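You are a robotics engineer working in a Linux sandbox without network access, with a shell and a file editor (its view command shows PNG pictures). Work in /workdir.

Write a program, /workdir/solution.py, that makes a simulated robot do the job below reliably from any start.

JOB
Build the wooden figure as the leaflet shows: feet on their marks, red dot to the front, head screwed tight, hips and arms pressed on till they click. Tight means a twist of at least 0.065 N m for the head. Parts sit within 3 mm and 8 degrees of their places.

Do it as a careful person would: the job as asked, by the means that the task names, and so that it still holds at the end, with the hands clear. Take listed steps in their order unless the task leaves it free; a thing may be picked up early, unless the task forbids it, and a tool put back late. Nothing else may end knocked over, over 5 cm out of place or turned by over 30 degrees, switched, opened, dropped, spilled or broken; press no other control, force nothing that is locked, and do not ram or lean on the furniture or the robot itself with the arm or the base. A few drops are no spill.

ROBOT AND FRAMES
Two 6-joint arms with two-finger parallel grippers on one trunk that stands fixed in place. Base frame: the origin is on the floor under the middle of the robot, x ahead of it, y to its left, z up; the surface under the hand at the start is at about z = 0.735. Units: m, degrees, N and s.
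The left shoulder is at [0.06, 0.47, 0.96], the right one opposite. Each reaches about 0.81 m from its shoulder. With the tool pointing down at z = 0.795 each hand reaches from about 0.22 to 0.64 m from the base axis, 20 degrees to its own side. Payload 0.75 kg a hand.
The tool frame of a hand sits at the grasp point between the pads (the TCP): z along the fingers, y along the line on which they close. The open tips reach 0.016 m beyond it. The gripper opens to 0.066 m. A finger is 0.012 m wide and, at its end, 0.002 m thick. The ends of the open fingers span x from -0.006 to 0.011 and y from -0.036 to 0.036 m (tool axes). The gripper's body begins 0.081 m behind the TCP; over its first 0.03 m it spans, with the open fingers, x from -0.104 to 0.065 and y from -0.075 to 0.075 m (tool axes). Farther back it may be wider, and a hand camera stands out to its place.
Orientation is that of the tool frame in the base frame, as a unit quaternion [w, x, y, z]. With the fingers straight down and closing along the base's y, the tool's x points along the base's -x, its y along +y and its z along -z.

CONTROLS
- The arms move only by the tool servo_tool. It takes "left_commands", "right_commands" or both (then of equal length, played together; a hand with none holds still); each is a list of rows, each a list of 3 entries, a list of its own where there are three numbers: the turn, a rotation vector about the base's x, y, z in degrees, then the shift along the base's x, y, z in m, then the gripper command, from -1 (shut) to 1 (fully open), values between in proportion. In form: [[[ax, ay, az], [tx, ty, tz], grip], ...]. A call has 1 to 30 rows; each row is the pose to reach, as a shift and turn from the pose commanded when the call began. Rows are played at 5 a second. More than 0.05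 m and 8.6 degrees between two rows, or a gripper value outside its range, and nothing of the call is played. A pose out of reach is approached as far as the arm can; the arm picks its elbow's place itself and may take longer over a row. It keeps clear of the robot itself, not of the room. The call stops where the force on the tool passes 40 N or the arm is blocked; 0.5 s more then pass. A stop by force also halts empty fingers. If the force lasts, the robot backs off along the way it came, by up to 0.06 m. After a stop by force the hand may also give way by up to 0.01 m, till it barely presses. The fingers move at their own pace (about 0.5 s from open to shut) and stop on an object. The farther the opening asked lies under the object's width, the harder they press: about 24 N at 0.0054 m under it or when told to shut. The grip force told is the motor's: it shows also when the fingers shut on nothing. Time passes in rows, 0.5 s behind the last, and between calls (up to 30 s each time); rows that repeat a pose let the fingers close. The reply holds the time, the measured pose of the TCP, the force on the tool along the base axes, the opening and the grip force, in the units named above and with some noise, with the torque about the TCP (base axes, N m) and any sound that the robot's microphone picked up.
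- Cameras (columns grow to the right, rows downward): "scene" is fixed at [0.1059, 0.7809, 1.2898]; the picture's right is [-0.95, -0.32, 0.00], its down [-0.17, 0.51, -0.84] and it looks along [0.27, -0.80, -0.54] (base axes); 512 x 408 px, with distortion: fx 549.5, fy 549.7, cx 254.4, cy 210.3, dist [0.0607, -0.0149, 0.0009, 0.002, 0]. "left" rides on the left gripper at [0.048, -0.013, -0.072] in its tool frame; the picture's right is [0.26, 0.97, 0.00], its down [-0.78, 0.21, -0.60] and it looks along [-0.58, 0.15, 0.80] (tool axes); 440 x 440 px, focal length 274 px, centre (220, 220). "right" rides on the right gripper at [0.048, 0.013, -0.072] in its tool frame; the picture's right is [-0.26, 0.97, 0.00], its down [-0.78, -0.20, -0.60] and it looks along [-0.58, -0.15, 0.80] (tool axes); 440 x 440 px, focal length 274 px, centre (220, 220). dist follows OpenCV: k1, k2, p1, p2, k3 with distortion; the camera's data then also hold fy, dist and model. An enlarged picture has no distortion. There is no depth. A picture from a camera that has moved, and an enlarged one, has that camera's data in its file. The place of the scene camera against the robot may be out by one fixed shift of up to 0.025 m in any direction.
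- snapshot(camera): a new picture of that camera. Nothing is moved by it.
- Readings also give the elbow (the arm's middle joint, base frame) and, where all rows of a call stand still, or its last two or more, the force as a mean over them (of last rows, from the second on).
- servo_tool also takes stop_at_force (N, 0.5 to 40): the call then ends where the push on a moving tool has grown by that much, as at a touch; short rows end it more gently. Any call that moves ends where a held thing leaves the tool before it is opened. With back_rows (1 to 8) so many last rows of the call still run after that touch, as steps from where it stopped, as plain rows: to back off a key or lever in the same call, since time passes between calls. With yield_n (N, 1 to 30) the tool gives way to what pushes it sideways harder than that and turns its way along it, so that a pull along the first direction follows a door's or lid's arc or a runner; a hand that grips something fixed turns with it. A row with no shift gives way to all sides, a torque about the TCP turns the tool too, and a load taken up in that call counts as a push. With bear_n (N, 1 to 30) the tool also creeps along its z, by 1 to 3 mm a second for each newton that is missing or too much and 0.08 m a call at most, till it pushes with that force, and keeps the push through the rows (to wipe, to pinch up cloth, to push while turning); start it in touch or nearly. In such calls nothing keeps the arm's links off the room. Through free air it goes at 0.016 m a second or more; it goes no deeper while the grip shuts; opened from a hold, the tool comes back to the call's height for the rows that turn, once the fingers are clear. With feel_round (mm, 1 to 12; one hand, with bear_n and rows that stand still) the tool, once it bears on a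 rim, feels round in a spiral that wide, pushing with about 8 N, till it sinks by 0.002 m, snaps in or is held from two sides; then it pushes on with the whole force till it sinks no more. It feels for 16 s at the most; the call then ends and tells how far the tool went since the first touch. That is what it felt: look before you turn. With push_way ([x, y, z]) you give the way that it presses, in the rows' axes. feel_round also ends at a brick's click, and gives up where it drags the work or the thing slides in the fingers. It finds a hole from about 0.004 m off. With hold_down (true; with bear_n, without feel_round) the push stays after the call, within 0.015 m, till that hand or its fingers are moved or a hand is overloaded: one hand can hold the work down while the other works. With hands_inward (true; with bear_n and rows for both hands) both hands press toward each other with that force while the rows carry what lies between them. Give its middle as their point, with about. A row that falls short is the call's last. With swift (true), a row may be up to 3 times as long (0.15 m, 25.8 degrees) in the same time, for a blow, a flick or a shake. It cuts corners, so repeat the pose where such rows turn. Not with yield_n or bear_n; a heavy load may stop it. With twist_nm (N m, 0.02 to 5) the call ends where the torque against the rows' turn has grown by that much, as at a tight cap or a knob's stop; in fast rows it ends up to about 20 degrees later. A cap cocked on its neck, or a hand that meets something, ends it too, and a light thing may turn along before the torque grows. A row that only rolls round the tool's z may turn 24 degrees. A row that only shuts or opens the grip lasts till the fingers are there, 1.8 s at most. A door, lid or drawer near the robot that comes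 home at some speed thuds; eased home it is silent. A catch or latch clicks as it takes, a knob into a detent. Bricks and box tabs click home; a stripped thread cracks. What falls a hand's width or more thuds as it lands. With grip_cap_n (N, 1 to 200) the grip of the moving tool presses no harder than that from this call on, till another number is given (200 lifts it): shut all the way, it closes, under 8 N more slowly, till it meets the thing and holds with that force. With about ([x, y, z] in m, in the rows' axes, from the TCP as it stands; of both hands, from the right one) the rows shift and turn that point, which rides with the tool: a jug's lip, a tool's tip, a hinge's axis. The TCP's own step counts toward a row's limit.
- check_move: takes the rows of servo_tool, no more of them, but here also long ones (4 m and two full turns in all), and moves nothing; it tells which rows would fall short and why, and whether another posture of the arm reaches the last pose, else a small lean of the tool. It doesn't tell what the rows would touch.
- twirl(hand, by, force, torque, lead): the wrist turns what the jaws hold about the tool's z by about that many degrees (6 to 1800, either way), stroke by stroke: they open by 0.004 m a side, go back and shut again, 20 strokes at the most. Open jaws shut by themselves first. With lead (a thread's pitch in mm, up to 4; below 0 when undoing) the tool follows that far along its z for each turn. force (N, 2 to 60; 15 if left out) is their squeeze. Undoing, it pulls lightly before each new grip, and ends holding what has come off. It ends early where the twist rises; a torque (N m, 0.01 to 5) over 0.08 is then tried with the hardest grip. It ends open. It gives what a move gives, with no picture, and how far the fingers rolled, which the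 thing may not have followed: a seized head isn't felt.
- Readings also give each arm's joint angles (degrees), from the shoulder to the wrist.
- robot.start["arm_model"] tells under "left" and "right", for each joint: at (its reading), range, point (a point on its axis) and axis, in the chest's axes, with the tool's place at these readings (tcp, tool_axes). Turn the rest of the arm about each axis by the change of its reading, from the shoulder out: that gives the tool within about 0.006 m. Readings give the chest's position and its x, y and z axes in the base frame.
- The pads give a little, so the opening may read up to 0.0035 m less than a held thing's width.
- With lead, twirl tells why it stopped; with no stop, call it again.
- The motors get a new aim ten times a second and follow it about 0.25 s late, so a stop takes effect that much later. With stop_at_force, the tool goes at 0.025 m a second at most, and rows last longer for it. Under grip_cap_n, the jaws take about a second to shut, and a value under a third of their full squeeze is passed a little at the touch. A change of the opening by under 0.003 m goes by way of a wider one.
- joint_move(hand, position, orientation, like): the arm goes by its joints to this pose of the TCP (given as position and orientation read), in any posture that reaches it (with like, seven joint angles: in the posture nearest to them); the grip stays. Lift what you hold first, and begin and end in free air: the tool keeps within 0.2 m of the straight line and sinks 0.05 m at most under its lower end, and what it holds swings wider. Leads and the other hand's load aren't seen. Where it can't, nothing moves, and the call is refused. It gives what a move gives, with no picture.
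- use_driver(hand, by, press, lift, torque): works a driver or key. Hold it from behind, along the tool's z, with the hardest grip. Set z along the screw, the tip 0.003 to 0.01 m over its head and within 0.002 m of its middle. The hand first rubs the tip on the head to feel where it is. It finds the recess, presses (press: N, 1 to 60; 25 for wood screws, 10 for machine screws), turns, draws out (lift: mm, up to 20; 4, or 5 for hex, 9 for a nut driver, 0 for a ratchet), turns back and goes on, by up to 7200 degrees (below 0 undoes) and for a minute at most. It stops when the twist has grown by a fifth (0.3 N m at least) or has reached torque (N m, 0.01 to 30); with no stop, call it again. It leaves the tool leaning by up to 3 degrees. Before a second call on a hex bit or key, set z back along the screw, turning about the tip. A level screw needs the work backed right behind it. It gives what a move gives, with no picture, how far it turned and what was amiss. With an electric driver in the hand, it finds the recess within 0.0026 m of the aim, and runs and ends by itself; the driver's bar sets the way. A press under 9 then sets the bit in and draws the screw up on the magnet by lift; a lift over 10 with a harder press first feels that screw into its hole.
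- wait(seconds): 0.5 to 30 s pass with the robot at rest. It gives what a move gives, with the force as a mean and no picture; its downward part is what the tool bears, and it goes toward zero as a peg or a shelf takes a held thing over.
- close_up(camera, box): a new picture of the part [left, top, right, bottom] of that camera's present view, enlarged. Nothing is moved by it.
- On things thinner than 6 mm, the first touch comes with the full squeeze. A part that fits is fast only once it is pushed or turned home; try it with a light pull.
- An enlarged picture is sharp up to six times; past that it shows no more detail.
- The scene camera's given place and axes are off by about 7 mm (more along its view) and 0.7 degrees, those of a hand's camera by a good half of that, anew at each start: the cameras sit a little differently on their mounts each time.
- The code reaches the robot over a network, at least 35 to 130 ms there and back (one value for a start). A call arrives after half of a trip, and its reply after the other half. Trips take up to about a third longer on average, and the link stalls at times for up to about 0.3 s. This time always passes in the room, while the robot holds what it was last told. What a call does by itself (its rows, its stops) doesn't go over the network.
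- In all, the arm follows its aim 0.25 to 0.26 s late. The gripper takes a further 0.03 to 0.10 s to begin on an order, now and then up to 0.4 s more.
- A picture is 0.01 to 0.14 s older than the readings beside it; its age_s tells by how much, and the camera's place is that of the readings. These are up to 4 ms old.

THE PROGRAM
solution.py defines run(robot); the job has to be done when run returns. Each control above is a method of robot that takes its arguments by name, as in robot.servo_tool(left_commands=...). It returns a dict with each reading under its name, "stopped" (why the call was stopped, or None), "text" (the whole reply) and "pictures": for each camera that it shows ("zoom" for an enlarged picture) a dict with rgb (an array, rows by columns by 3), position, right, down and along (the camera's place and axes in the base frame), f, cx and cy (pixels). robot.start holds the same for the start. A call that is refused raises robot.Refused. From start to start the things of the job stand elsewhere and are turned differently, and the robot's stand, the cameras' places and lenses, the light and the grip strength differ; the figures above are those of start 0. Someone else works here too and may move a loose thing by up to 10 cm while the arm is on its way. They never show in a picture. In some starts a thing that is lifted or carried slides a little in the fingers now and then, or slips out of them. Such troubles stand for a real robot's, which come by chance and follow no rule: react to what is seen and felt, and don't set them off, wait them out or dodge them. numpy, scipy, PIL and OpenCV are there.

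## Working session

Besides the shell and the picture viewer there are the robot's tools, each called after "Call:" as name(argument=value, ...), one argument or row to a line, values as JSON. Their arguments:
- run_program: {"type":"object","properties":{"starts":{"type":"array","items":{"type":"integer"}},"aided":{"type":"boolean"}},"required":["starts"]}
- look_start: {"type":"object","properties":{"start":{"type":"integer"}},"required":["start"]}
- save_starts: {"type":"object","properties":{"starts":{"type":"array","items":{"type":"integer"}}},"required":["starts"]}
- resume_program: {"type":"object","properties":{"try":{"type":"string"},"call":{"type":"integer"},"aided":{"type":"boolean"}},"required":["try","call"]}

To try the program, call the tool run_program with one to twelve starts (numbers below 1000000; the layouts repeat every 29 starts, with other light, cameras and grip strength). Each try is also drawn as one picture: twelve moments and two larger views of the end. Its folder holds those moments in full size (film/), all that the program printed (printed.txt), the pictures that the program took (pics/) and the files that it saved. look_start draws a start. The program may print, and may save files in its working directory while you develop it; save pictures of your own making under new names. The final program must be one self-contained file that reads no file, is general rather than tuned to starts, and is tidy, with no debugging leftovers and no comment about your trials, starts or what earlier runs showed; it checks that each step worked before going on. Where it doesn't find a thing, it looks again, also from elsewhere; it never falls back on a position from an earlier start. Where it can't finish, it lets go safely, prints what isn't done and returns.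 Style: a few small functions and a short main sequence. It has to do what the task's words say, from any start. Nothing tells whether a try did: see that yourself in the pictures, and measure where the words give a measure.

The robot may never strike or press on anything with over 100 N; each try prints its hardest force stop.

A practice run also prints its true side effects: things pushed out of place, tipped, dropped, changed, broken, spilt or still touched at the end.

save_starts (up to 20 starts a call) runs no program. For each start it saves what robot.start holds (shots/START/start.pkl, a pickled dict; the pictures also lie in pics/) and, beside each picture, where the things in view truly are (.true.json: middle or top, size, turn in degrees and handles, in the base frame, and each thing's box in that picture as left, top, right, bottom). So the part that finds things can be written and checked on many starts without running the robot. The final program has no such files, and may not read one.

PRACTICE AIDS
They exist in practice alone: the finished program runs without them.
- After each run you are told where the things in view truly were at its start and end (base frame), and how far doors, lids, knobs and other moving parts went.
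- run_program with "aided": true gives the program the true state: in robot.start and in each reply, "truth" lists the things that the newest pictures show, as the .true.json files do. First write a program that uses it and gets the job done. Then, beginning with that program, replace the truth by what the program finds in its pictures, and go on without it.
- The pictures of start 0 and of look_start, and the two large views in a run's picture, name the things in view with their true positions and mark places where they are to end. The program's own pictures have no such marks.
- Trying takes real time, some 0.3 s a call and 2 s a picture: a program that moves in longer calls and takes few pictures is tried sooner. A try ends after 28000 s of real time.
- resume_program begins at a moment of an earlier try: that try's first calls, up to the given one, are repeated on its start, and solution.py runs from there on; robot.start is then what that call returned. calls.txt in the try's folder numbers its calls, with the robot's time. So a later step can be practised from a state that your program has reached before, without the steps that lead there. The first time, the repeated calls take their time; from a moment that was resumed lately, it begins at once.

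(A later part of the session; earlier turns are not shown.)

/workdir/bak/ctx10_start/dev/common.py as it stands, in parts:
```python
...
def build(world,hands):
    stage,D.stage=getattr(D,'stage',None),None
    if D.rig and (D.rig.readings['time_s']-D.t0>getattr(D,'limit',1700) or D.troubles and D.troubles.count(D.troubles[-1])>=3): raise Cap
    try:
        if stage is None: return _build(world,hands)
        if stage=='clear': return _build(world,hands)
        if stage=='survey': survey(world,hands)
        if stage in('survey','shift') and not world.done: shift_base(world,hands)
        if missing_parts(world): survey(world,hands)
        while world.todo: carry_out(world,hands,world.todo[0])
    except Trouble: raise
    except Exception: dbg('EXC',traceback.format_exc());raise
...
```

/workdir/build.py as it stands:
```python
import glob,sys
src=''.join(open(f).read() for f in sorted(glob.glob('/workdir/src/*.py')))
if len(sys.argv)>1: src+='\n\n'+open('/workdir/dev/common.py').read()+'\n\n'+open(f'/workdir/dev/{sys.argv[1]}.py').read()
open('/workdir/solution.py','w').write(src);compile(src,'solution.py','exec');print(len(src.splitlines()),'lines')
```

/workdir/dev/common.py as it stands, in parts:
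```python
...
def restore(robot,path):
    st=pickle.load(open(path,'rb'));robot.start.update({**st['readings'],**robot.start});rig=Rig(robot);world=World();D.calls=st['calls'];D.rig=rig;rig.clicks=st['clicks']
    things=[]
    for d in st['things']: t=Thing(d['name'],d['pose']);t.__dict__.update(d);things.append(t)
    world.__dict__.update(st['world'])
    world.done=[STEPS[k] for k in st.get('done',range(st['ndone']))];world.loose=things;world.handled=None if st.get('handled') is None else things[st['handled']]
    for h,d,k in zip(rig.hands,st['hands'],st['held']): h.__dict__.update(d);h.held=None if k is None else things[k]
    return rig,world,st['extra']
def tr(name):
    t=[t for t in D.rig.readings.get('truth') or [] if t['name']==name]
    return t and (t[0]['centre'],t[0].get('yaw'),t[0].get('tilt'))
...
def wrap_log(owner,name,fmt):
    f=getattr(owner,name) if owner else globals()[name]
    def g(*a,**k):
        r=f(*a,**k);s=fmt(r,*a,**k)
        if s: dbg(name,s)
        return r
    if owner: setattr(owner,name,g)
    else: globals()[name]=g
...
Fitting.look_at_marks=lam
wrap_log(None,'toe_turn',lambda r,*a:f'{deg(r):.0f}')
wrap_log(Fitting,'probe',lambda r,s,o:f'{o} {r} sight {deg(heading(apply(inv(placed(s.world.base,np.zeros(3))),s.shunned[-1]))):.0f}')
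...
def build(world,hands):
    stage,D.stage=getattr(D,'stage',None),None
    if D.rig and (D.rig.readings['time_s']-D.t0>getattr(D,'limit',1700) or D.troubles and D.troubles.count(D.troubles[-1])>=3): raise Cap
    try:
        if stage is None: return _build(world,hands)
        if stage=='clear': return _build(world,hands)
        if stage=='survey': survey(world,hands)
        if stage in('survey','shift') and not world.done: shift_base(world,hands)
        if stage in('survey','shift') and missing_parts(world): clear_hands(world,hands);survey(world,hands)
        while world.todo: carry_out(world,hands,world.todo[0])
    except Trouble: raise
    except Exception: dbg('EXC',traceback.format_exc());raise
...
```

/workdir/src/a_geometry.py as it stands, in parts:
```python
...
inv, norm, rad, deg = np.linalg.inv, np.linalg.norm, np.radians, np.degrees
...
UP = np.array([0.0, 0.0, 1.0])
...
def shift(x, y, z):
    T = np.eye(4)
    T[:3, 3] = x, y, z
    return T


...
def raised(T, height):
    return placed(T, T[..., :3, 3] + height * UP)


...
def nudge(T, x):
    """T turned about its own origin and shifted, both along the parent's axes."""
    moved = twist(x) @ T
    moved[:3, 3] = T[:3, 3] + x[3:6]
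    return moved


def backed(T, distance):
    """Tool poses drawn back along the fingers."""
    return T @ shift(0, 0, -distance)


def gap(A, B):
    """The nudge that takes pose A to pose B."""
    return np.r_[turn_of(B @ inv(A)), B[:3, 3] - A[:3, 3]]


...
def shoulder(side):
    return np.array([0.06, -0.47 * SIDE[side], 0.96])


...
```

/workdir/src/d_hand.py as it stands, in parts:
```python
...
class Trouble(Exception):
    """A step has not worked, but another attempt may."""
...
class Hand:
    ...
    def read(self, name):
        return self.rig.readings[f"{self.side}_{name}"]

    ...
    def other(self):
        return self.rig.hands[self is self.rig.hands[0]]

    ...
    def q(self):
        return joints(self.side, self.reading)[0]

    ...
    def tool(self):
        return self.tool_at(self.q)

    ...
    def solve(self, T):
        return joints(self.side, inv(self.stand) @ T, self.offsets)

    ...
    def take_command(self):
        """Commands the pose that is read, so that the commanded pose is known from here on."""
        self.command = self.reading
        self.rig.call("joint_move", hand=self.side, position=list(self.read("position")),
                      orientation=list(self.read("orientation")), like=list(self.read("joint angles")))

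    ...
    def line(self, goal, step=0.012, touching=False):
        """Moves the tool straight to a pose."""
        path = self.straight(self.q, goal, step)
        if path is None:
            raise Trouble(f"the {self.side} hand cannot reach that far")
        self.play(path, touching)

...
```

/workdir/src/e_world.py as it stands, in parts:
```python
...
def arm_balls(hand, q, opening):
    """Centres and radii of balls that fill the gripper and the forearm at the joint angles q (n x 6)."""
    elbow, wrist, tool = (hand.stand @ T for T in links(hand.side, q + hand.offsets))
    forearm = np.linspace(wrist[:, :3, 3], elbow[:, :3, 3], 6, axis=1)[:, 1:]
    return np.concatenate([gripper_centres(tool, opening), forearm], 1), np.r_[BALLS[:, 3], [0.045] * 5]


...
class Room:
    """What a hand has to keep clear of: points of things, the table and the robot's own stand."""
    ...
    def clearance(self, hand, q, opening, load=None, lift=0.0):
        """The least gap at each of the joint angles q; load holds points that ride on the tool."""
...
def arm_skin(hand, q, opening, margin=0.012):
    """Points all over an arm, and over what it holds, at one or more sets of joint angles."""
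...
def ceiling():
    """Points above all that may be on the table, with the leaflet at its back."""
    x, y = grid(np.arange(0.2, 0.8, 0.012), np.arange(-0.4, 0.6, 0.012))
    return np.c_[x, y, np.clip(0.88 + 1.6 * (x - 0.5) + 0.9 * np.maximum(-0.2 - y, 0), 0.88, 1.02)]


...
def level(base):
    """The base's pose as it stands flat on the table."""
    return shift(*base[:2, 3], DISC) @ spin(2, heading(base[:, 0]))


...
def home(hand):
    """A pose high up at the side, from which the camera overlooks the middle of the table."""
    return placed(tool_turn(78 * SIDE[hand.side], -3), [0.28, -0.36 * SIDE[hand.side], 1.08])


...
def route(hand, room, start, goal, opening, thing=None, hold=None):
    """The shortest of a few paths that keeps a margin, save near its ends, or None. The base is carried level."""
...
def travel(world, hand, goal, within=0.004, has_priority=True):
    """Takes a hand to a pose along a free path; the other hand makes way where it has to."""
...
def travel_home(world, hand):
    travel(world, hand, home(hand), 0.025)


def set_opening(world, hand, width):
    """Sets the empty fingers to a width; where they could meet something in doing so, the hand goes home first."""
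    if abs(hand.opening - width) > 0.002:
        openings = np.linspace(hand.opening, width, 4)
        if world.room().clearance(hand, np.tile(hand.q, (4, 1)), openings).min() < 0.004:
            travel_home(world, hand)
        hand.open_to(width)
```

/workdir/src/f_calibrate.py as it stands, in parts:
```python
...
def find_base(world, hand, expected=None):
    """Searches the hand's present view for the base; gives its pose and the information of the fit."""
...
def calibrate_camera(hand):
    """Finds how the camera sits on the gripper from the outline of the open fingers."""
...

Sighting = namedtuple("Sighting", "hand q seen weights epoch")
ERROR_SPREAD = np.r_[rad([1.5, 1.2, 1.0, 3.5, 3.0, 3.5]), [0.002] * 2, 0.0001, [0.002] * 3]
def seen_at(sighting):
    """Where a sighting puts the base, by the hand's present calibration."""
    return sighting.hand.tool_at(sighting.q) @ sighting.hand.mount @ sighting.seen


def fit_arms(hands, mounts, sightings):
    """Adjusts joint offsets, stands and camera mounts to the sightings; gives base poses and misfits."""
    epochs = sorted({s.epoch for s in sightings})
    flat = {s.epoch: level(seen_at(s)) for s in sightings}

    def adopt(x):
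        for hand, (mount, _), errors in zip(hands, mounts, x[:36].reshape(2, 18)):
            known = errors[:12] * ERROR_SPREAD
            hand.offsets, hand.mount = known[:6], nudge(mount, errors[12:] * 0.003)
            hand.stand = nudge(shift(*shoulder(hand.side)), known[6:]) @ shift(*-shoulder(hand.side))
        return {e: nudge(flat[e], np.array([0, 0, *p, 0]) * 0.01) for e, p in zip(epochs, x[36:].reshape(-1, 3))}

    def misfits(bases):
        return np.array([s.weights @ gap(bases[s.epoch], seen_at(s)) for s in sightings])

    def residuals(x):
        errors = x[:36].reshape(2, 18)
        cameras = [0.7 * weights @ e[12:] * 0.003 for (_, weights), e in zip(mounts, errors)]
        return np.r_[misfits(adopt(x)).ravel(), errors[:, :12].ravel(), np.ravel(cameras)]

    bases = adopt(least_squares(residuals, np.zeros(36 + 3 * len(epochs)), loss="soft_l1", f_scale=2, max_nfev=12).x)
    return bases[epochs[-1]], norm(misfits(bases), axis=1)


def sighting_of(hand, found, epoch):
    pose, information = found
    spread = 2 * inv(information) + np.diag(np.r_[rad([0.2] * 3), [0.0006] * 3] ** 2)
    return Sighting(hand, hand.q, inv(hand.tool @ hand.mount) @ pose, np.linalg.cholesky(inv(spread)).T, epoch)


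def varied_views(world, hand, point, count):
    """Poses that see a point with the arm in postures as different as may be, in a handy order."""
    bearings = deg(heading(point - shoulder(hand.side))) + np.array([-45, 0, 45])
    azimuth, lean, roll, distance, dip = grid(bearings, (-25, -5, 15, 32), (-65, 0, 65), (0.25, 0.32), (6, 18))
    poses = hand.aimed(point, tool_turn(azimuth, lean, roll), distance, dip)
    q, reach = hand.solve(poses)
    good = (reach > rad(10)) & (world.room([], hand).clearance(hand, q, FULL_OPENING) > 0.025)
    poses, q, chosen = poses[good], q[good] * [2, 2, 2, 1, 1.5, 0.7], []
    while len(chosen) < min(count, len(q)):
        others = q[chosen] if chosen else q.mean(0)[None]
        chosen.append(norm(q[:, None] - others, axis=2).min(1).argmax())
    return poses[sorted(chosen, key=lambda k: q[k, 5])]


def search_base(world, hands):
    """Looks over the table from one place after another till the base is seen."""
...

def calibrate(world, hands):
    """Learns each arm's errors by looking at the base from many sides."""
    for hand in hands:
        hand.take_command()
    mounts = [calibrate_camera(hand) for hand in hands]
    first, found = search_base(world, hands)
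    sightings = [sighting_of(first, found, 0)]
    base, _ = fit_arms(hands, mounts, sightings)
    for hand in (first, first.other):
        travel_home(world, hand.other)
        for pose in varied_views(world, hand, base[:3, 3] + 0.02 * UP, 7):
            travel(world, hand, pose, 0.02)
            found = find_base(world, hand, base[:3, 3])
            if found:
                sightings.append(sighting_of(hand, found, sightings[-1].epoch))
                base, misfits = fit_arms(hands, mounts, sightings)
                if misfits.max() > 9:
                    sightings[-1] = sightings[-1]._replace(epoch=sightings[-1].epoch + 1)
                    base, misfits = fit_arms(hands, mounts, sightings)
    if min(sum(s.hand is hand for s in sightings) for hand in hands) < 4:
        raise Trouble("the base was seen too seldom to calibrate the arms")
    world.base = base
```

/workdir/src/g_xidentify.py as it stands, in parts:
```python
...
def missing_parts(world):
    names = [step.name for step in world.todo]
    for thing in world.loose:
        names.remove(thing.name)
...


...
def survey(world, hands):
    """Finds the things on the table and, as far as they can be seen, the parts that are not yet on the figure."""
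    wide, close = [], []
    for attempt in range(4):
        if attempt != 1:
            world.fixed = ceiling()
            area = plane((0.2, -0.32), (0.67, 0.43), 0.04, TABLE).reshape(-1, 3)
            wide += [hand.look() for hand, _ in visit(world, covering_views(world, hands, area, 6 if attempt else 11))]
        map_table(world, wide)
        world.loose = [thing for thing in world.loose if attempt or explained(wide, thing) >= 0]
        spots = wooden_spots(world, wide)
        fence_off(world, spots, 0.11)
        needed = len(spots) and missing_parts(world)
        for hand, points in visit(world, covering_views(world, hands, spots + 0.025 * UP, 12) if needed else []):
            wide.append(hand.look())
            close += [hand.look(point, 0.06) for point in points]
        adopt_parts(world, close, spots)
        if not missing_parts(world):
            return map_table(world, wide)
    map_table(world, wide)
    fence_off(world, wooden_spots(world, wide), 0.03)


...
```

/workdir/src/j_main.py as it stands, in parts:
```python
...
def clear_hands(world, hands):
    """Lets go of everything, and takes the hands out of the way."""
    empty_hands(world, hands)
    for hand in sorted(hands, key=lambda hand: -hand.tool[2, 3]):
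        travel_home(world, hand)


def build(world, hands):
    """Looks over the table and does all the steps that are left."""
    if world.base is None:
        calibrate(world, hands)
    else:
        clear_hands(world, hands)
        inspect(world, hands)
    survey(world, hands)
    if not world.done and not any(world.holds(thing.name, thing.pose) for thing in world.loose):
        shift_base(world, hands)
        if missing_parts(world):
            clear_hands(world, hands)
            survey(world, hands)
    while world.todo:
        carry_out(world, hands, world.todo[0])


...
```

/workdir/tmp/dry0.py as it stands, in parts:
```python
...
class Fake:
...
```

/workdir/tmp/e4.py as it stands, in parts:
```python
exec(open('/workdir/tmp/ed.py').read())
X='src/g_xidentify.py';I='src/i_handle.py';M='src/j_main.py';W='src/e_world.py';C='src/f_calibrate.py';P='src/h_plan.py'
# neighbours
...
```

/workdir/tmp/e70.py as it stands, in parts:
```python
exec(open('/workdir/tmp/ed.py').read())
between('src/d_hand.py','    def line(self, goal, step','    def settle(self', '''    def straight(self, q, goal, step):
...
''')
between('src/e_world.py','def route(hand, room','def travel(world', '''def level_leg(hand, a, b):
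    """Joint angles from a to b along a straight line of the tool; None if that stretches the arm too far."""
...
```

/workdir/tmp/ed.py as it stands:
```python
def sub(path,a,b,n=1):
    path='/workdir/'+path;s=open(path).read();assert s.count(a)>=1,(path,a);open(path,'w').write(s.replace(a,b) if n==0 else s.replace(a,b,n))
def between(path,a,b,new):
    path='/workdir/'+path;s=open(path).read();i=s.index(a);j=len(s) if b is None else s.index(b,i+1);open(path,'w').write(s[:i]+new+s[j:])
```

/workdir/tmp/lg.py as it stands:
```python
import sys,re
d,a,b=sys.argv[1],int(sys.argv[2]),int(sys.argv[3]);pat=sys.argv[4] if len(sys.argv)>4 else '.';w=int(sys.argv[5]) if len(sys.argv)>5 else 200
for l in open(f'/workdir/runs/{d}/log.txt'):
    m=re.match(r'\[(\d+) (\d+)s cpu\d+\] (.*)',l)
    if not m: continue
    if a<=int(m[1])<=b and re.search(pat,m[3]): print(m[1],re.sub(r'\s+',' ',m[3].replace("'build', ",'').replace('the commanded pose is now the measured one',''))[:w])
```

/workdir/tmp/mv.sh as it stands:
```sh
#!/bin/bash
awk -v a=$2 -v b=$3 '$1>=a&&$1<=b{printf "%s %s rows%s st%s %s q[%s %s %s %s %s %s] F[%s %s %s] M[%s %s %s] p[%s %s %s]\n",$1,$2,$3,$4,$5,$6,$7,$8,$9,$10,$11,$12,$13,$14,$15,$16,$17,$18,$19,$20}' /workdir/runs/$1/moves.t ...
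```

View /workdir/tmp/m.png

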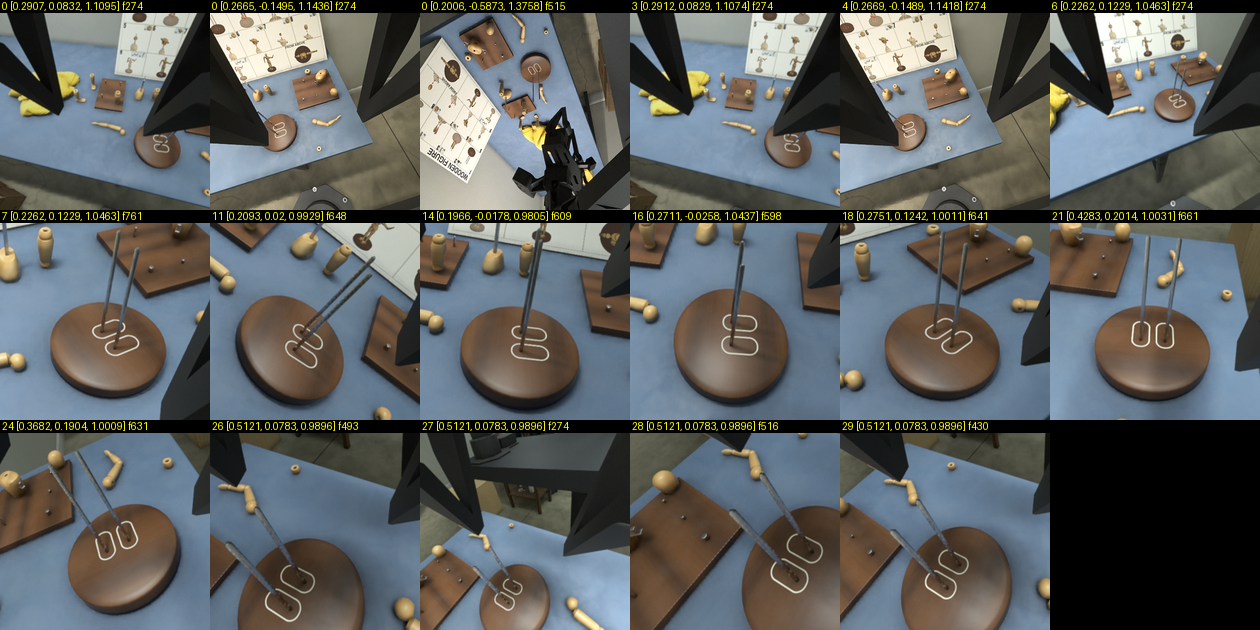

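```bash
cd /workdir && cat tmp/t40.py; bash tmp/mv.sh 031_start44 420 440; cat > tmp/t71.py <<'EOF'
exec(open('/workdir/tmp/dry.py').read().split("if __name__")[0])
exec('def restore'+open('/workdir/dev/common.py').read().split('def restore')[1].split('def tr(')[0])
class D: pass
rig,w,_=restore(Fake(),sys.argv[1])
for h in rig.hands:
    print(h.side,h.tool[:3,3],deg(h.q),h.opening,h.grip,'solve',deg(h.solve(h.tool)[1]))
    for name,room in (('all',w.room([],h)),('fixed',Room([w.fixed])),('arm',Room([arm_skin(h.other,h.other.q,h.other.opening)])),('things',Room([t.skin for t in w.figure+w.loose]))):
        print('  ',name,room.clearance(h,np.array([h.q,h.solve(home(h))[0]]),h.opening)*1e3, route(h,room,h.q,h.solve(home(h))[0],h.opening) is not None)
    c,r=arm_balls(h,h.q[None],h.opening);d,i=cKDTree(w.fixed).query(c[0]);k=(d-r).argmin();print('  ',c[0,k],r[k],w.fixed[i[k]])
EOF
python3 tmp/t71.py runs/031_start44/ck_0437_clear.pkl
```

```text
import time
exec(open('/workdir/tmp/dry.py').read().split("if __name__")[0])
class FakeR:
    Refused=Exception
    def __init__(s,start): s.start=start
def ck(run,call):
    path=glob.glob(f'/workdir/runs/{run}/ck_{call:04d}_*.pkl')[0]
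    st=pickle.load(open(path,'rb'));rig=Rig(FakeR(st['readings']));w=World();w.__dict__.update(st['world']);w.done=STEPS[:st['ndone']]
    w.loose=[Thing(d['name'],d['pose']) for d in st['things']]
    for h,d,k in zip(rig.hands,st['hands'],st['held']): h.__dict__.update(d);h.held=None if k is None else w.loose[k]
    return rig,w
rig,w=ck(sys.argv[1],int(sys.argv[2]));H=rig.hands
print([(t.name,t.middle.round(3)) for t in w.loose],w.base[:3,3],w.setbacks)
w.setbacks=1
t0=time.time()
while w.todo:
    try: carry_out(w,H,w.todo[0])
    except Trouble as e: print('!!',e);break
    print(OUT,time.time()-t0);OUT.clear()
421 right rows18 st0 - q[29.74 -20.26 106.71 -12.38 96.46 -48.1] F[4.6 3.6 2.0] M[0.16 -0.15 0.03] p[0.2903 -0.3874 1.0858]
422 left rows25 st0 - q[-39.23 46.73 41.06 16.51 85.01 -101.96] F[-10.3 8.9 -0.8] M[0.05 0.15 0.02] p[0.5479 0.1446 0.944]
423 left rows3 st0 - q[-39.91 54.01 32.84 18.19 84.81 -114.47] F[-11.7 9.5 -2.3] M[-0.16 -0.07 -0.06] p[0.5644 0.129 0.917]
426 left rows15 st0 - q[-48.73 34.71 73.01 30.81 71.38 -52.63] F[8.1 -8.6 -1.4] M[0.15 0.14 0.12] p[0.4737 0.1455 0.9072]
429 left rows12 st0 - q[-16.99 30.7 72.14 -9.05 68.31 43.17] F[2.5 -1.5 -4.3] M[0.06 -0.11 -0.01] p[0.5565 0.2878 0.9258]
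432 left rows11 st0 - q[-41.43 48.32 35.71 28.32 97.78 46.94] F[-11.6 9.9 -3.5] M[-0.2 -0.09 -0.09] p[0.5369 0.1743 0.9702]
435 left rows15 st0 - q[-4.22 51.09 45.23 -27.59 81.0 129.2] F[-3.9 1.3 1.9] M[0.11 0.1 -0.05] p[0.6325 0.3362 0.8919]
left [0.3  0.38 1.08] [-19.86 -25.9  111.92  -0.9   84.02   5.15] 0.066 1.0 solve 41.982587101939984
   all [28.2 28.2] True
   fixed [28.2 28.2] True
   arm [28.2 28.2] True
   things [28.2 28.2] True
   [0.31 0.41 1.06] 0.0015 [0.31 0.4  0.88]
right [ 0.3  -0.35  1.09] [ 19.86 -25.9  111.92   0.9   84.02  -5.15] 0.066 1.0 solve 41.982587101939956
   all [28.2 28.2] True
   fixed [28.2 28.2] True
   arm [28.2 28.2] True
   things [28.2 28.2] True
   [ 0.31 -0.38  1.07] 0.0015 [ 0.45 -0.4   0.98]
```

```bash
cd /workdir && sed -i 's/^rig,w,_=restore(Fake(),sys.argv\[1\])/F=Fake();F.start={};rig,w,_=restore(F,sys.argv[1])/' tmp/t71.py && python3 tmp/t71.py runs/031_start44/ck_0437_clear.pkl
```

```text
left [0.63 0.33 0.9 ] [ -4.22  51.09  45.23 -27.59  81.   129.2 ] 0.066 1.0 solve 18.907810968192116
   all [-37.95  28.2 ] False
   fixed [-37.95  28.2 ] False
   arm [28.2 28.2] True
   things [28.2 28.2] True
   [0.63 0.4  1.01] 0.046 [0.63 0.39 1.02]
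right [ 0.28 -0.36  1.09] [ 29.71 -20.71 107.09 -12.49  96.51 -47.99] 0.066 1.0 solve 29.49370162180919
   all [28.2 28.2] True
   fixed [28.2 28.2] True
   arm [28.2 28.2] True
   things [28.2 28.2] True
   [ 0.31 -0.37  1.07] 0.0015 [ 0.45 -0.4   0.98]
```

```bash
cd /workdir && cat > tmp/e72.py <<'EOF'
exec(open('/workdir/tmp/ed.py').read())
sub('src/f_calibrate.py','"hand q seen weights epoch"','"hand q seen weights"')
between('src/f_calibrate.py','def fit_arms','def varied_views','''def fit_arms(hands, mounts, sightings):
    """Adjusts joint offsets, stands and camera mounts to the sightings; gives the base's pose and the misfits."""
    flat = level(seen_at(sightings[0]))

    def adopt(x):
        for hand, (mount, _), errors in zip(hands, mounts, x[:36].reshape(2, 18)):
            known = errors[:12] * ERROR_SPREAD
            hand.offsets, hand.mount = known[:6], nudge(mount, errors[12:] * 0.003)
            hand.stand = nudge(shift(*shoulder(hand.side)), known[6:]) @ shift(*-shoulder(hand.side))
        return nudge(flat, np.r_[0, 0, x[36:] * 0.01, 0])

    def misfits(base):
        return np.array([s.weights @ gap(base, seen_at(s)) for s in sightings])

    def residuals(x):
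        errors = x[:36].reshape(2, 18)
        cameras = [0.7 * weights @ e[12:] * 0.003 for (_, weights), e in zip(mounts, errors)]
        return np.r_[misfits(adopt(x)).ravel(), errors[:, :12].ravel(), np.ravel(cameras)]

    base = adopt(least_squares(residuals, np.zeros(39), loss="soft_l1", f_scale=2, max_nfev=12).x)
    return base, norm(misfits(base), axis=1)


def sighting_of(hand, found):
    pose, information = found
    spread = 2 * inv(information) + np.diag(np.r_[rad([0.2] * 3), [0.0006] * 3] ** 2)
    return Sighting(hand, hand.q, inv(hand.tool @ hand.mount) @ pose, np.linalg.cholesky(inv(spread)).T)


''')
between('src/f_calibrate.py','def calibrate(world',None,'''def calibrate(world, hands):
    """Learns each arm's errors by looking at the base from many sides; the last looks tell whether it stood still."""
    for hand in hands:
        hand.take_command()
    mounts = [calibrate_camera(hand) for hand in hands]
    first, found = search_base(world, hands)
    sightings, strays = [sighting_of(first, found)], []
    base, _ = fit_arms(hands, mounts, sightings)
    for hand, count in ((first, 7), (first.other, 7), (first, 3)):
        travel_home(world, hand.other)
        for pose in varied_views(world, hand, base[:3, 3] + 0.02 * UP, count):
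            travel(world, hand, pose, 0.02)
            sightings += [sighting_of(hand, found) for found in [find_base(world, hand, base[:3, 3])] if found]
            base, misfits = fit_arms(hands, mounts, sightings)
            if misfits.max() > 9 + 2 * world.setbacks:
                strays.append(sightings.pop(misfits.argmax()))
                base, _ = fit_arms(hands, mounts, sightings)
            if len(strays) > 1:
                raise Trouble("the base has been moved")
    if min(sum(s.hand is hand for s in sightings) for hand in hands) < 4:
        raise Trouble("the base was seen too seldom to calibrate the arms")
    world.base = base
''')
sub('src/g_xidentify.py','''        if attempt != 1:
            world.fixed = ceiling()
''','''        if attempt != 1:
            go_home(world, hands)
            world.fixed = ceiling()
''')
sub('src/e_world.py','''def set_opening(''','''def go_home(world, hands):
    """Takes the hands home, the higher one first; one that is hemmed in draws back for the next attempt."""
    for hand in sorted(hands, key=lambda hand: -hand.tool[2, 3]):
        try:
            travel_home(world, hand)
        except Trouble:
            hand.line(raised(backed(hand.tool, 0.03), 0.01), 0.006)
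            raise


def set_opening(''')
sub('src/j_main.py','''    for hand in sorted(hands, key=lambda hand: -hand.tool[2, 3]):
        travel_home(world, hand)
''','''    go_home(world, hands)
''')
sub('src/j_main.py','''        if missing_parts(world):
            clear_hands(world, hands)
            survey(world, hands)
''','''        if missing_parts(world):
            survey(world, hands)
''')
sub('dev/common.py',"wrap_log(None,'toe_turn'","""wrap_log(None,'fit_arms',lambda r,H,m,S:f"{S[-1].hand.side} {np.round(r[1]).astype(int)} {r[0][:2,3]*1e3} {tr('figure base')}")
wrap_log(None,'toe_turn'""")
sub('dev/common.py',"missing_parts(world): clear_hands(world,hands);survey","missing_parts(world): survey")
EOF
python3 tmp/e72.py && grep -n "epoch" src/*.py; sed -n '/^def survey/,/^def inspect/p' src/g_xidentify.py
```

```text
def survey(world, hands):
    """Finds the things on the table and, as far as they can be seen, the parts that are not yet on the figure."""
    wide, close = [], []
    for attempt in range(4):
        if attempt != 1:
            go_home(world, hands)
            world.fixed = ceiling()
            area = plane((0.2, -0.32), (0.67, 0.43), 0.04, TABLE).reshape(-1, 3)
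            wide += [hand.look() for hand, _ in visit(world, covering_views(world, hands, area, 6 if attempt else 11))]
        map_table(world, wide)
        world.loose = [thing for thing in world.loose if attempt or explained(wide, thing) >= 0]
        spots = wooden_spots(world, wide)
        fence_off(world, spots, 0.11)
        needed = len(spots) and missing_parts(world)
        for hand, points in visit(world, covering_views(world, hands, spots + 0.025 * UP, 12) if needed else []):
            wide.append(hand.look())
            close += [hand.look(point, 0.06) for point in points]
        adopt_parts(world, close, spots)
        if not missing_parts(world):
            return map_table(world, wide)
    map_table(world, wide)
    fence_off(world, wooden_spots(world, wide), 0.03)


def inspect(world, hands):
```

```bash
cd /workdir && grep -H "TROUBLE" runs/02[1-9]_*/log.txt runs/03*/log.txt | grep -i "moved\|not where" | sed 's/runs\///; s/\/log.txt//' | cut -c1-230; grep -H "Setback" runs/029_*/printed.txt | cut -c1-150; python3 tmp/lg.py 031_start33 0 999 'best_of|TROUBLE|CHECK|grasp|refind base|adopt|carry' 170
```

```text
021_start0:[477 598s cpu68] TROUBLE the neck is not where it was ['build', 'build', 'carry_out', 'fetch', 'pick'] TRUE base[0.298, 0.088] y-88.0 shi(-13,9,28 y-2 t0) thi(13,1,84 y-25 t0) shi(12,10,28 y-2 t0) thi(-13,-1,84 y69 t0) 
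021_start2:[504 638s cpu67] TROUBLE the figure or the held part is not where it should be ['build', 'build', 'carry_out', 'approach', 'watch'] TRUE base[0.33, 0.062] y-88.0 shi(12,9,28 y2 t0) thi(13,-0,84 y-84 t0) shi(-14,7,28 y3 
022_start18:[397 519s cpu68] TROUBLE the hips is not where it was ['build', 'build', 'carry_out', 'fetch', 'pick'] TRUE base[0.353, 0.062] y-90.0 shi(-13,9,28 y-2 t0) thi(-13,1,84 y171 t0) shi(12,9,28 y2 t0) thi(13,0,84 y-165 t0)
022_start19:[591 788s cpu83] TROUBLE the neck is not where it was ['build', 'build', 'carry_out', 'fetch', 'pick'] TRUE base[0.343, -0.051] y-87.0 shi(-14,8,28 y2 t0) thi(-13,-0,84 y19 t0) shi(13,8,28 y-1 t0) thi(13,-1,84 y116 t0)
022_start19:[637 878s cpu91] TROUBLE the neck is not where it was ['build', 'build', 'carry_out', 'fetch', 'pick'] TRUE base[0.343, -0.051] y-87.0 shi(-14,8,28 y2 t0) thi(-13,-0,84 y19 t0) shi(13,8,28 y-1 t0) thi(13,-1,84 y116 t0)
022_start19:[685 967s cpu99] TROUBLE the neck is not where it was ['build', 'build', 'carry_out', 'fetch', 'pick'] TRUE base[0.343, -0.051] y-87.0 shi(-14,8,28 y2 t0) thi(-13,-0,84 y19 t0) shi(13,8,28 y-1 t0) thi(13,-1,84 y116 t0)
022_start19:[733 1060s cpu107] TROUBLE the neck is not where it was ['build', 'build', 'carry_out', 'fetch', 'pick'] TRUE base[0.343, -0.051] y-87.0 shi(-14,8,28 y2 t0) thi(-13,-0,84 y19 t0) shi(13,8,28 y-1 t0) thi(13,-1,84 y116 t
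022_start19:[780 1147s cpu114] TROUBLE the neck is not where it was ['build', 'build', 'carry_out', 'fetch', 'pick'] TRUE base[0.343, -0.051] y-87.0 shi(-14,8,28 y2 t0) thi(-13,-0,84 y19 t0) shi(13,8,28 y-1 t0) thi(13,-1,84 y116 t
022_start19:[829 1238s cpu121] TROUBLE the neck is not where it was ['build', 'build', 'carry_out', 'fetch', 'pick'] TRUE base[0.343, -0.051] y-87.0 shi(-14,8,28 y2 t0) thi(-13,-0,84 y19 t0) shi(13,8,28 y-1 t0) thi(13,-1,84 y116 t
022_start19:[879 1326s cpu129] TROUBLE the neck is not where it was ['build', 'build', 'carry_out', 'fetch', 'pick'] TRUE base[0.343, -0.051] y-87.0 shi(-14,8,28 y2 t0) thi(-13,-0,84 y19 t0) shi(13,8,28 y-1 t0) thi(13,-1,84 y116 t
022_start3:[659 880s cpu107] TROUBLE the neck is not where it was ['build', 'build', 'carry_out', 'fetch', 'pick'] TRUE base[0.301, 0.075] y-89.0 shi(12,10,28 y3 t0) thi(13,1,84 y163 t0) shi(-14,8,28 y0 t0) thi(-14,0,84 y-165 t0) 
022_start3:[713 971s cpu116] TROUBLE the neck is not where it was ['build', 'build', 'carry_out', 'fetch', 'pick'] TRUE base[0.301, 0.075] y-89.0 shi(12,10,28 y3 t0) thi(13,1,84 y163 t0) shi(-14,8,28 y0 t0) thi(-14,0,84 y-165 t0) 
022_start3:[767 1065s cpu124] TROUBLE the neck is not where it was ['build', 'build', 'carry_out', 'fetch', 'pick'] TRUE base[0.301, 0.075] y-89.0 shi(12,10,28 y3 t0) thi(13,1,84 y163 t0) shi(-14,8,28 y0 t0) thi(-14,0,84 y-165 t0)
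022_start3:[819 1150s cpu132] TROUBLE the neck is not where it was ['build', 'build', 'carry_out', 'fetch', 'pick'] TRUE base[0.301, 0.075] y-89.0 shi(12,10,28 y3 t0) thi(13,1,84 y163 t0) shi(-14,8,28 y0 t0) thi(-14,0,84 y-165 t0)
022_start3:[874 1248s cpu140] TROUBLE the neck is not where it was ['build', 'build', 'carry_out', 'fetch', 'pick'] TRUE base[0.301, 0.075] y-89.0 shi(12,10,28 y3 t0) thi(13,1,84 y163 t0) shi(-14,8,28 y0 t0) thi(-14,0,84 y-165 t0)
022_start3:[926 1336s cpu149] TROUBLE the neck is not where it was ['build', 'build', 'carry_out', 'fetch', 'pick'] TRUE base[0.301, 0.075] y-89.0 shi(12,10,28 y3 t0) thi(13,1,84 y163 t0) shi(-14,8,28 y0 t0) thi(-14,0,84 y-165 t0)
022_start4:[476 688s cpu121] TROUBLE the base is not where it was ['build', 'build', 'shift_base', 'move_over', 'pick'] TRUE base[0.464, 0.106] y-15.0 
022_start4:[583 845s cpu143] TROUBLE the base is not where it was ['build', 'build', 'shift_base', 'move_over', 'pick'] TRUE base[0.464, 0.106] y-15.0 
022_start4:[671 987s cpu159] TROUBLE the base is not where it was ['build', 'build', 'shift_base', 'move_over', 'pick'] TRUE base[0.464, 0.106] y-15.0 
022_start4:[758 1126s cpu174] TROUBLE the base is not where it was ['build', 'build', 'shift_base', 'move_over', 'pick'] TRUE base[0.464, 0.106] y-15.0 
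022_start4:[850 1266s cpu192] TROUBLE the base is not where it was ['build', 'build', 'shift_base', 'move_over', 'pick'] TRUE base[0.464, 0.106] y-15.0 
022_start4:[938 1408s cpu210] TROUBLE the base is not where it was ['build', 'build', 'shift_base', 'move_over', 'pick'] TRUE base[0.464, 0.106] y-15.0 
022_start5:[453 591s cpu79] TROUBLE the waist is not where it was ['build', 'build', 'carry_out', 'fetch', 'pick'] TRUE base[0.304, 0.102] y-89.0 shi(12,8,28 y2 t0) thi(12,-0,84 y-35 t0) shi(-14,8,28 y1 t0) thi(-13,-1,84 y53 t0) h
023_start18:[735 877s cpu75] TROUBLE the head is not where it was ['build', 'carry_out', 'fetch', 'pick', 'grasp'] TRUE base[0.351, 0.065] y-87.0 shi(-13,9,28 y-2 t0) thi(13,0,84 y175 t0) shi(14,9,28 y-2 t0) thi(-13,-0,84 y-111 t0
023_start5:[767 1017s cpu85] TROUBLE the head is not where it was ['build', 'carry_out', 'fetch', 'pick', 'grasp'] TRUE base[0.305, 0.099] y-89.0 shi(12,9,28 y1 t0) thi(13,1,84 y175 t0) shi(-14,9,28 y0 t0) thi(-14,0,84 y-109 t0) w
024_start11:[173 220s cpu37] TROUBLE the base is not where it was ['build', 'shift_base', 'move_over', 'pick', 'grasp'] TRUE base[0.403, 0.059] y-93.0 
024_start15:[661 848s cpu90] TROUBLE the base has been moved ['build', 'carry_out', 'put_on', 'approach', 'confirm_base'] TRUE base[0.381, 0.081] y-95.0 shi(-13,9,28 y-1 t0) thi(13,-1,84 y-99 t0) shi(13,8,28 y1 t0) thi(-14,-0,84 y
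024_start8:[585 716s cpu58] TROUBLE the head is not where it was ['carry_out', 'fetch', 'move_over', 'pick', 'grasp'] TRUE base[0.367, 0.082] y-89.0 shi(-12,9,28 y0 t0) thi(-12,0,84 y65 t0) shi(13,9,28 y1 t0) thi(13,-0,84 y40 t0) 
025_start15:[714 904s cpu83] TROUBLE the chest is not where it was ['carry_out', 'fetch', 'move_over', 'pick', 'grasp'] TRUE base[0.391, 0.094] y-91.0 shi(-12,9,28 y1 t0) thi(13,0,84 y96 t0) shi(13,9,28 y1 t0) thi(-13,-0,84 y-95 t
030_start44:[657 857s cpu174] TROUBLE the waist is not where it was ['build', 'carry_out', 'fetch', 'pick', 'grasp'] TRUE base[0.373, 0.096] y-76.0 shi(-13,9,28 y2 t0) thi(14,1,84 y-50 t0) shi(13,9,28 y0 t0) thi(-13,0,84 y-105 t0)
031_start33:[219 292s cpu68] TROUBLE the base is not where it was ['build', 'shift_base', 'move_over', 'pick', 'grasp'] TRUE base[0.511, 0.113] y90.0 
031_start44:[347 487s cpu174] TROUBLE the base is not where it was ['build', 'shift_base', 'move_over', 'pick', 'grasp'] TRUE base[0.491, -0.018] y5.0 
runs/029_start29/printed.txt:Setback: the shin is not in the fingers as it should be
runs/029_start32/printed.txt:Setback: the waist is not where it was
runs/029_start71/printed.txt:Setback: the base does not rest as it was put down
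runs/029_start71/printed.txt:Setback: the left hand was stopped: stopped in row 3 (left hand): the held thing left the tool; the commanded pose is now
runs/029_start71/printed.txt:Setback: these parts are nowhere to be seen: hanging arm
runs/029_start71/printed.txt:Setback: these parts are nowhere to be seen: hanging arm
runs/029_start71/printed.txt:Setback: these parts are nowhere to be seen: hanging arm
runs/029_start71/printed.txt:Setback: these parts are nowhere to be seen: hanging arm
runs/029_start71/printed.txt:Setback: these parts are nowhere to be seen: hanging arm
runs/029_start71/printed.txt:Setback: these parts are nowhere to be seen: hanging arm
runs/029_start79/printed.txt:Setback: the waving arm does not go on
runs/029_start79/printed.txt:Setback: the waving arm does not go on
36 CHECKPOINT survey 36
147 adopt spots 11 missing [] odd []
147 CHECKPOINT shift 147
147 best_of thigh left score 4.62 at [0.41 0.05 0.76] lean 20->20 goal [ 0.29 -0.07 0.73]
160 grasp thigh width 19.1/21.3 hold err [-0.02 0.16 -0.05 0.81 0. -0.2 ] skew 0
171 best_of waist left score 4.06 at [0.41 0.13 0.74] lean 30->30 goal [ 0.36 -0.09 0.73]
184 grasp waist width 22.1/24.0 hold err [-0.06 0.23 -0.06 -0.06 0. -0.42] skew 0
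193 best_of chest right score 4.54 at [0.34 0.05 0.76] lean 20->20 goal [ 0.28 -0.15 0.73]
207 grasp chest width 27.5/29.2 hold err [ 0.09 -0.65 0.16 -2.65 0. -0.3 ] skew 0
215 best_of base left score 2.47 at [0.51 0.09 0.81] lean 20->20 goal [0.32 0.04 0.76]
219 refind base 0.23 [-0.06 0.03 -0.22 0.1 -0.35 -0.02]
219 TROUBLE the base is not where it was ['shift_base', 'move_over', 'pick', 'grasp'] TRUE base[0.511, 0.113] y90.0 
219 CHECKPOINT clear 219
239 CHECKPOINT survey 239
293 adopt spots 2 missing [] odd []
293 CHECKPOINT shift 293
293 best_of base left score 2.65 at [0.52 0.11 0.81] lean 20->20 goal [0.33 0.05 0.76]
300 refind base 0.87 [-0. 0.06 0.17 -0.75 -0.08 -0.35]
303 refind base 0.94 [-0.04 0.06 0. 0.24 0.07 -0.03]
309 grasp base width 29.5/29.6 hold err [-0.06 -0.56 -0.22 -2.33 0. -0.86] skew 0
310 carry w29.5 F11 est [512. 119. 766.] 90 true ([0.507, 0.118, 0.818], 90.0, 1)
311 carry w29.5 F14 est [517. 113. 787.] 90 true ([0.511, 0.113, 0.839], 89.0, 1)
312 carry w29.5 F8 est [425. 79. 814.] 7 true ([0.419, 0.079, 0.866], 7.0, 1)
313 carry w29.5 F11 est [330. 46. 778.] -75 true ([0.324, 0.046, 0.83], -75.0, 1)
314 carry w29.5 F3 est [331. 47. 777.] -75 true ([0.325, 0.047, 0.829], -76.0, 1)
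315 carry w29.5 F3 est [330. 49. 760.] -75 true ([0.325, 0.048, 0.812], -75.0, 1)
316 carry w29.5 F10 est [330. 48. 755.] -75 true ([0.324, 0.048, 0.807], -75.0, 0)
319 refind base 0.84 [ 0.21 -0.08 -0.16 0.34 0.48 -0.56]
319 best_of none of 0
```

```bash
cd /workdir && python3 build.py full
```

```text
2477 lines
```

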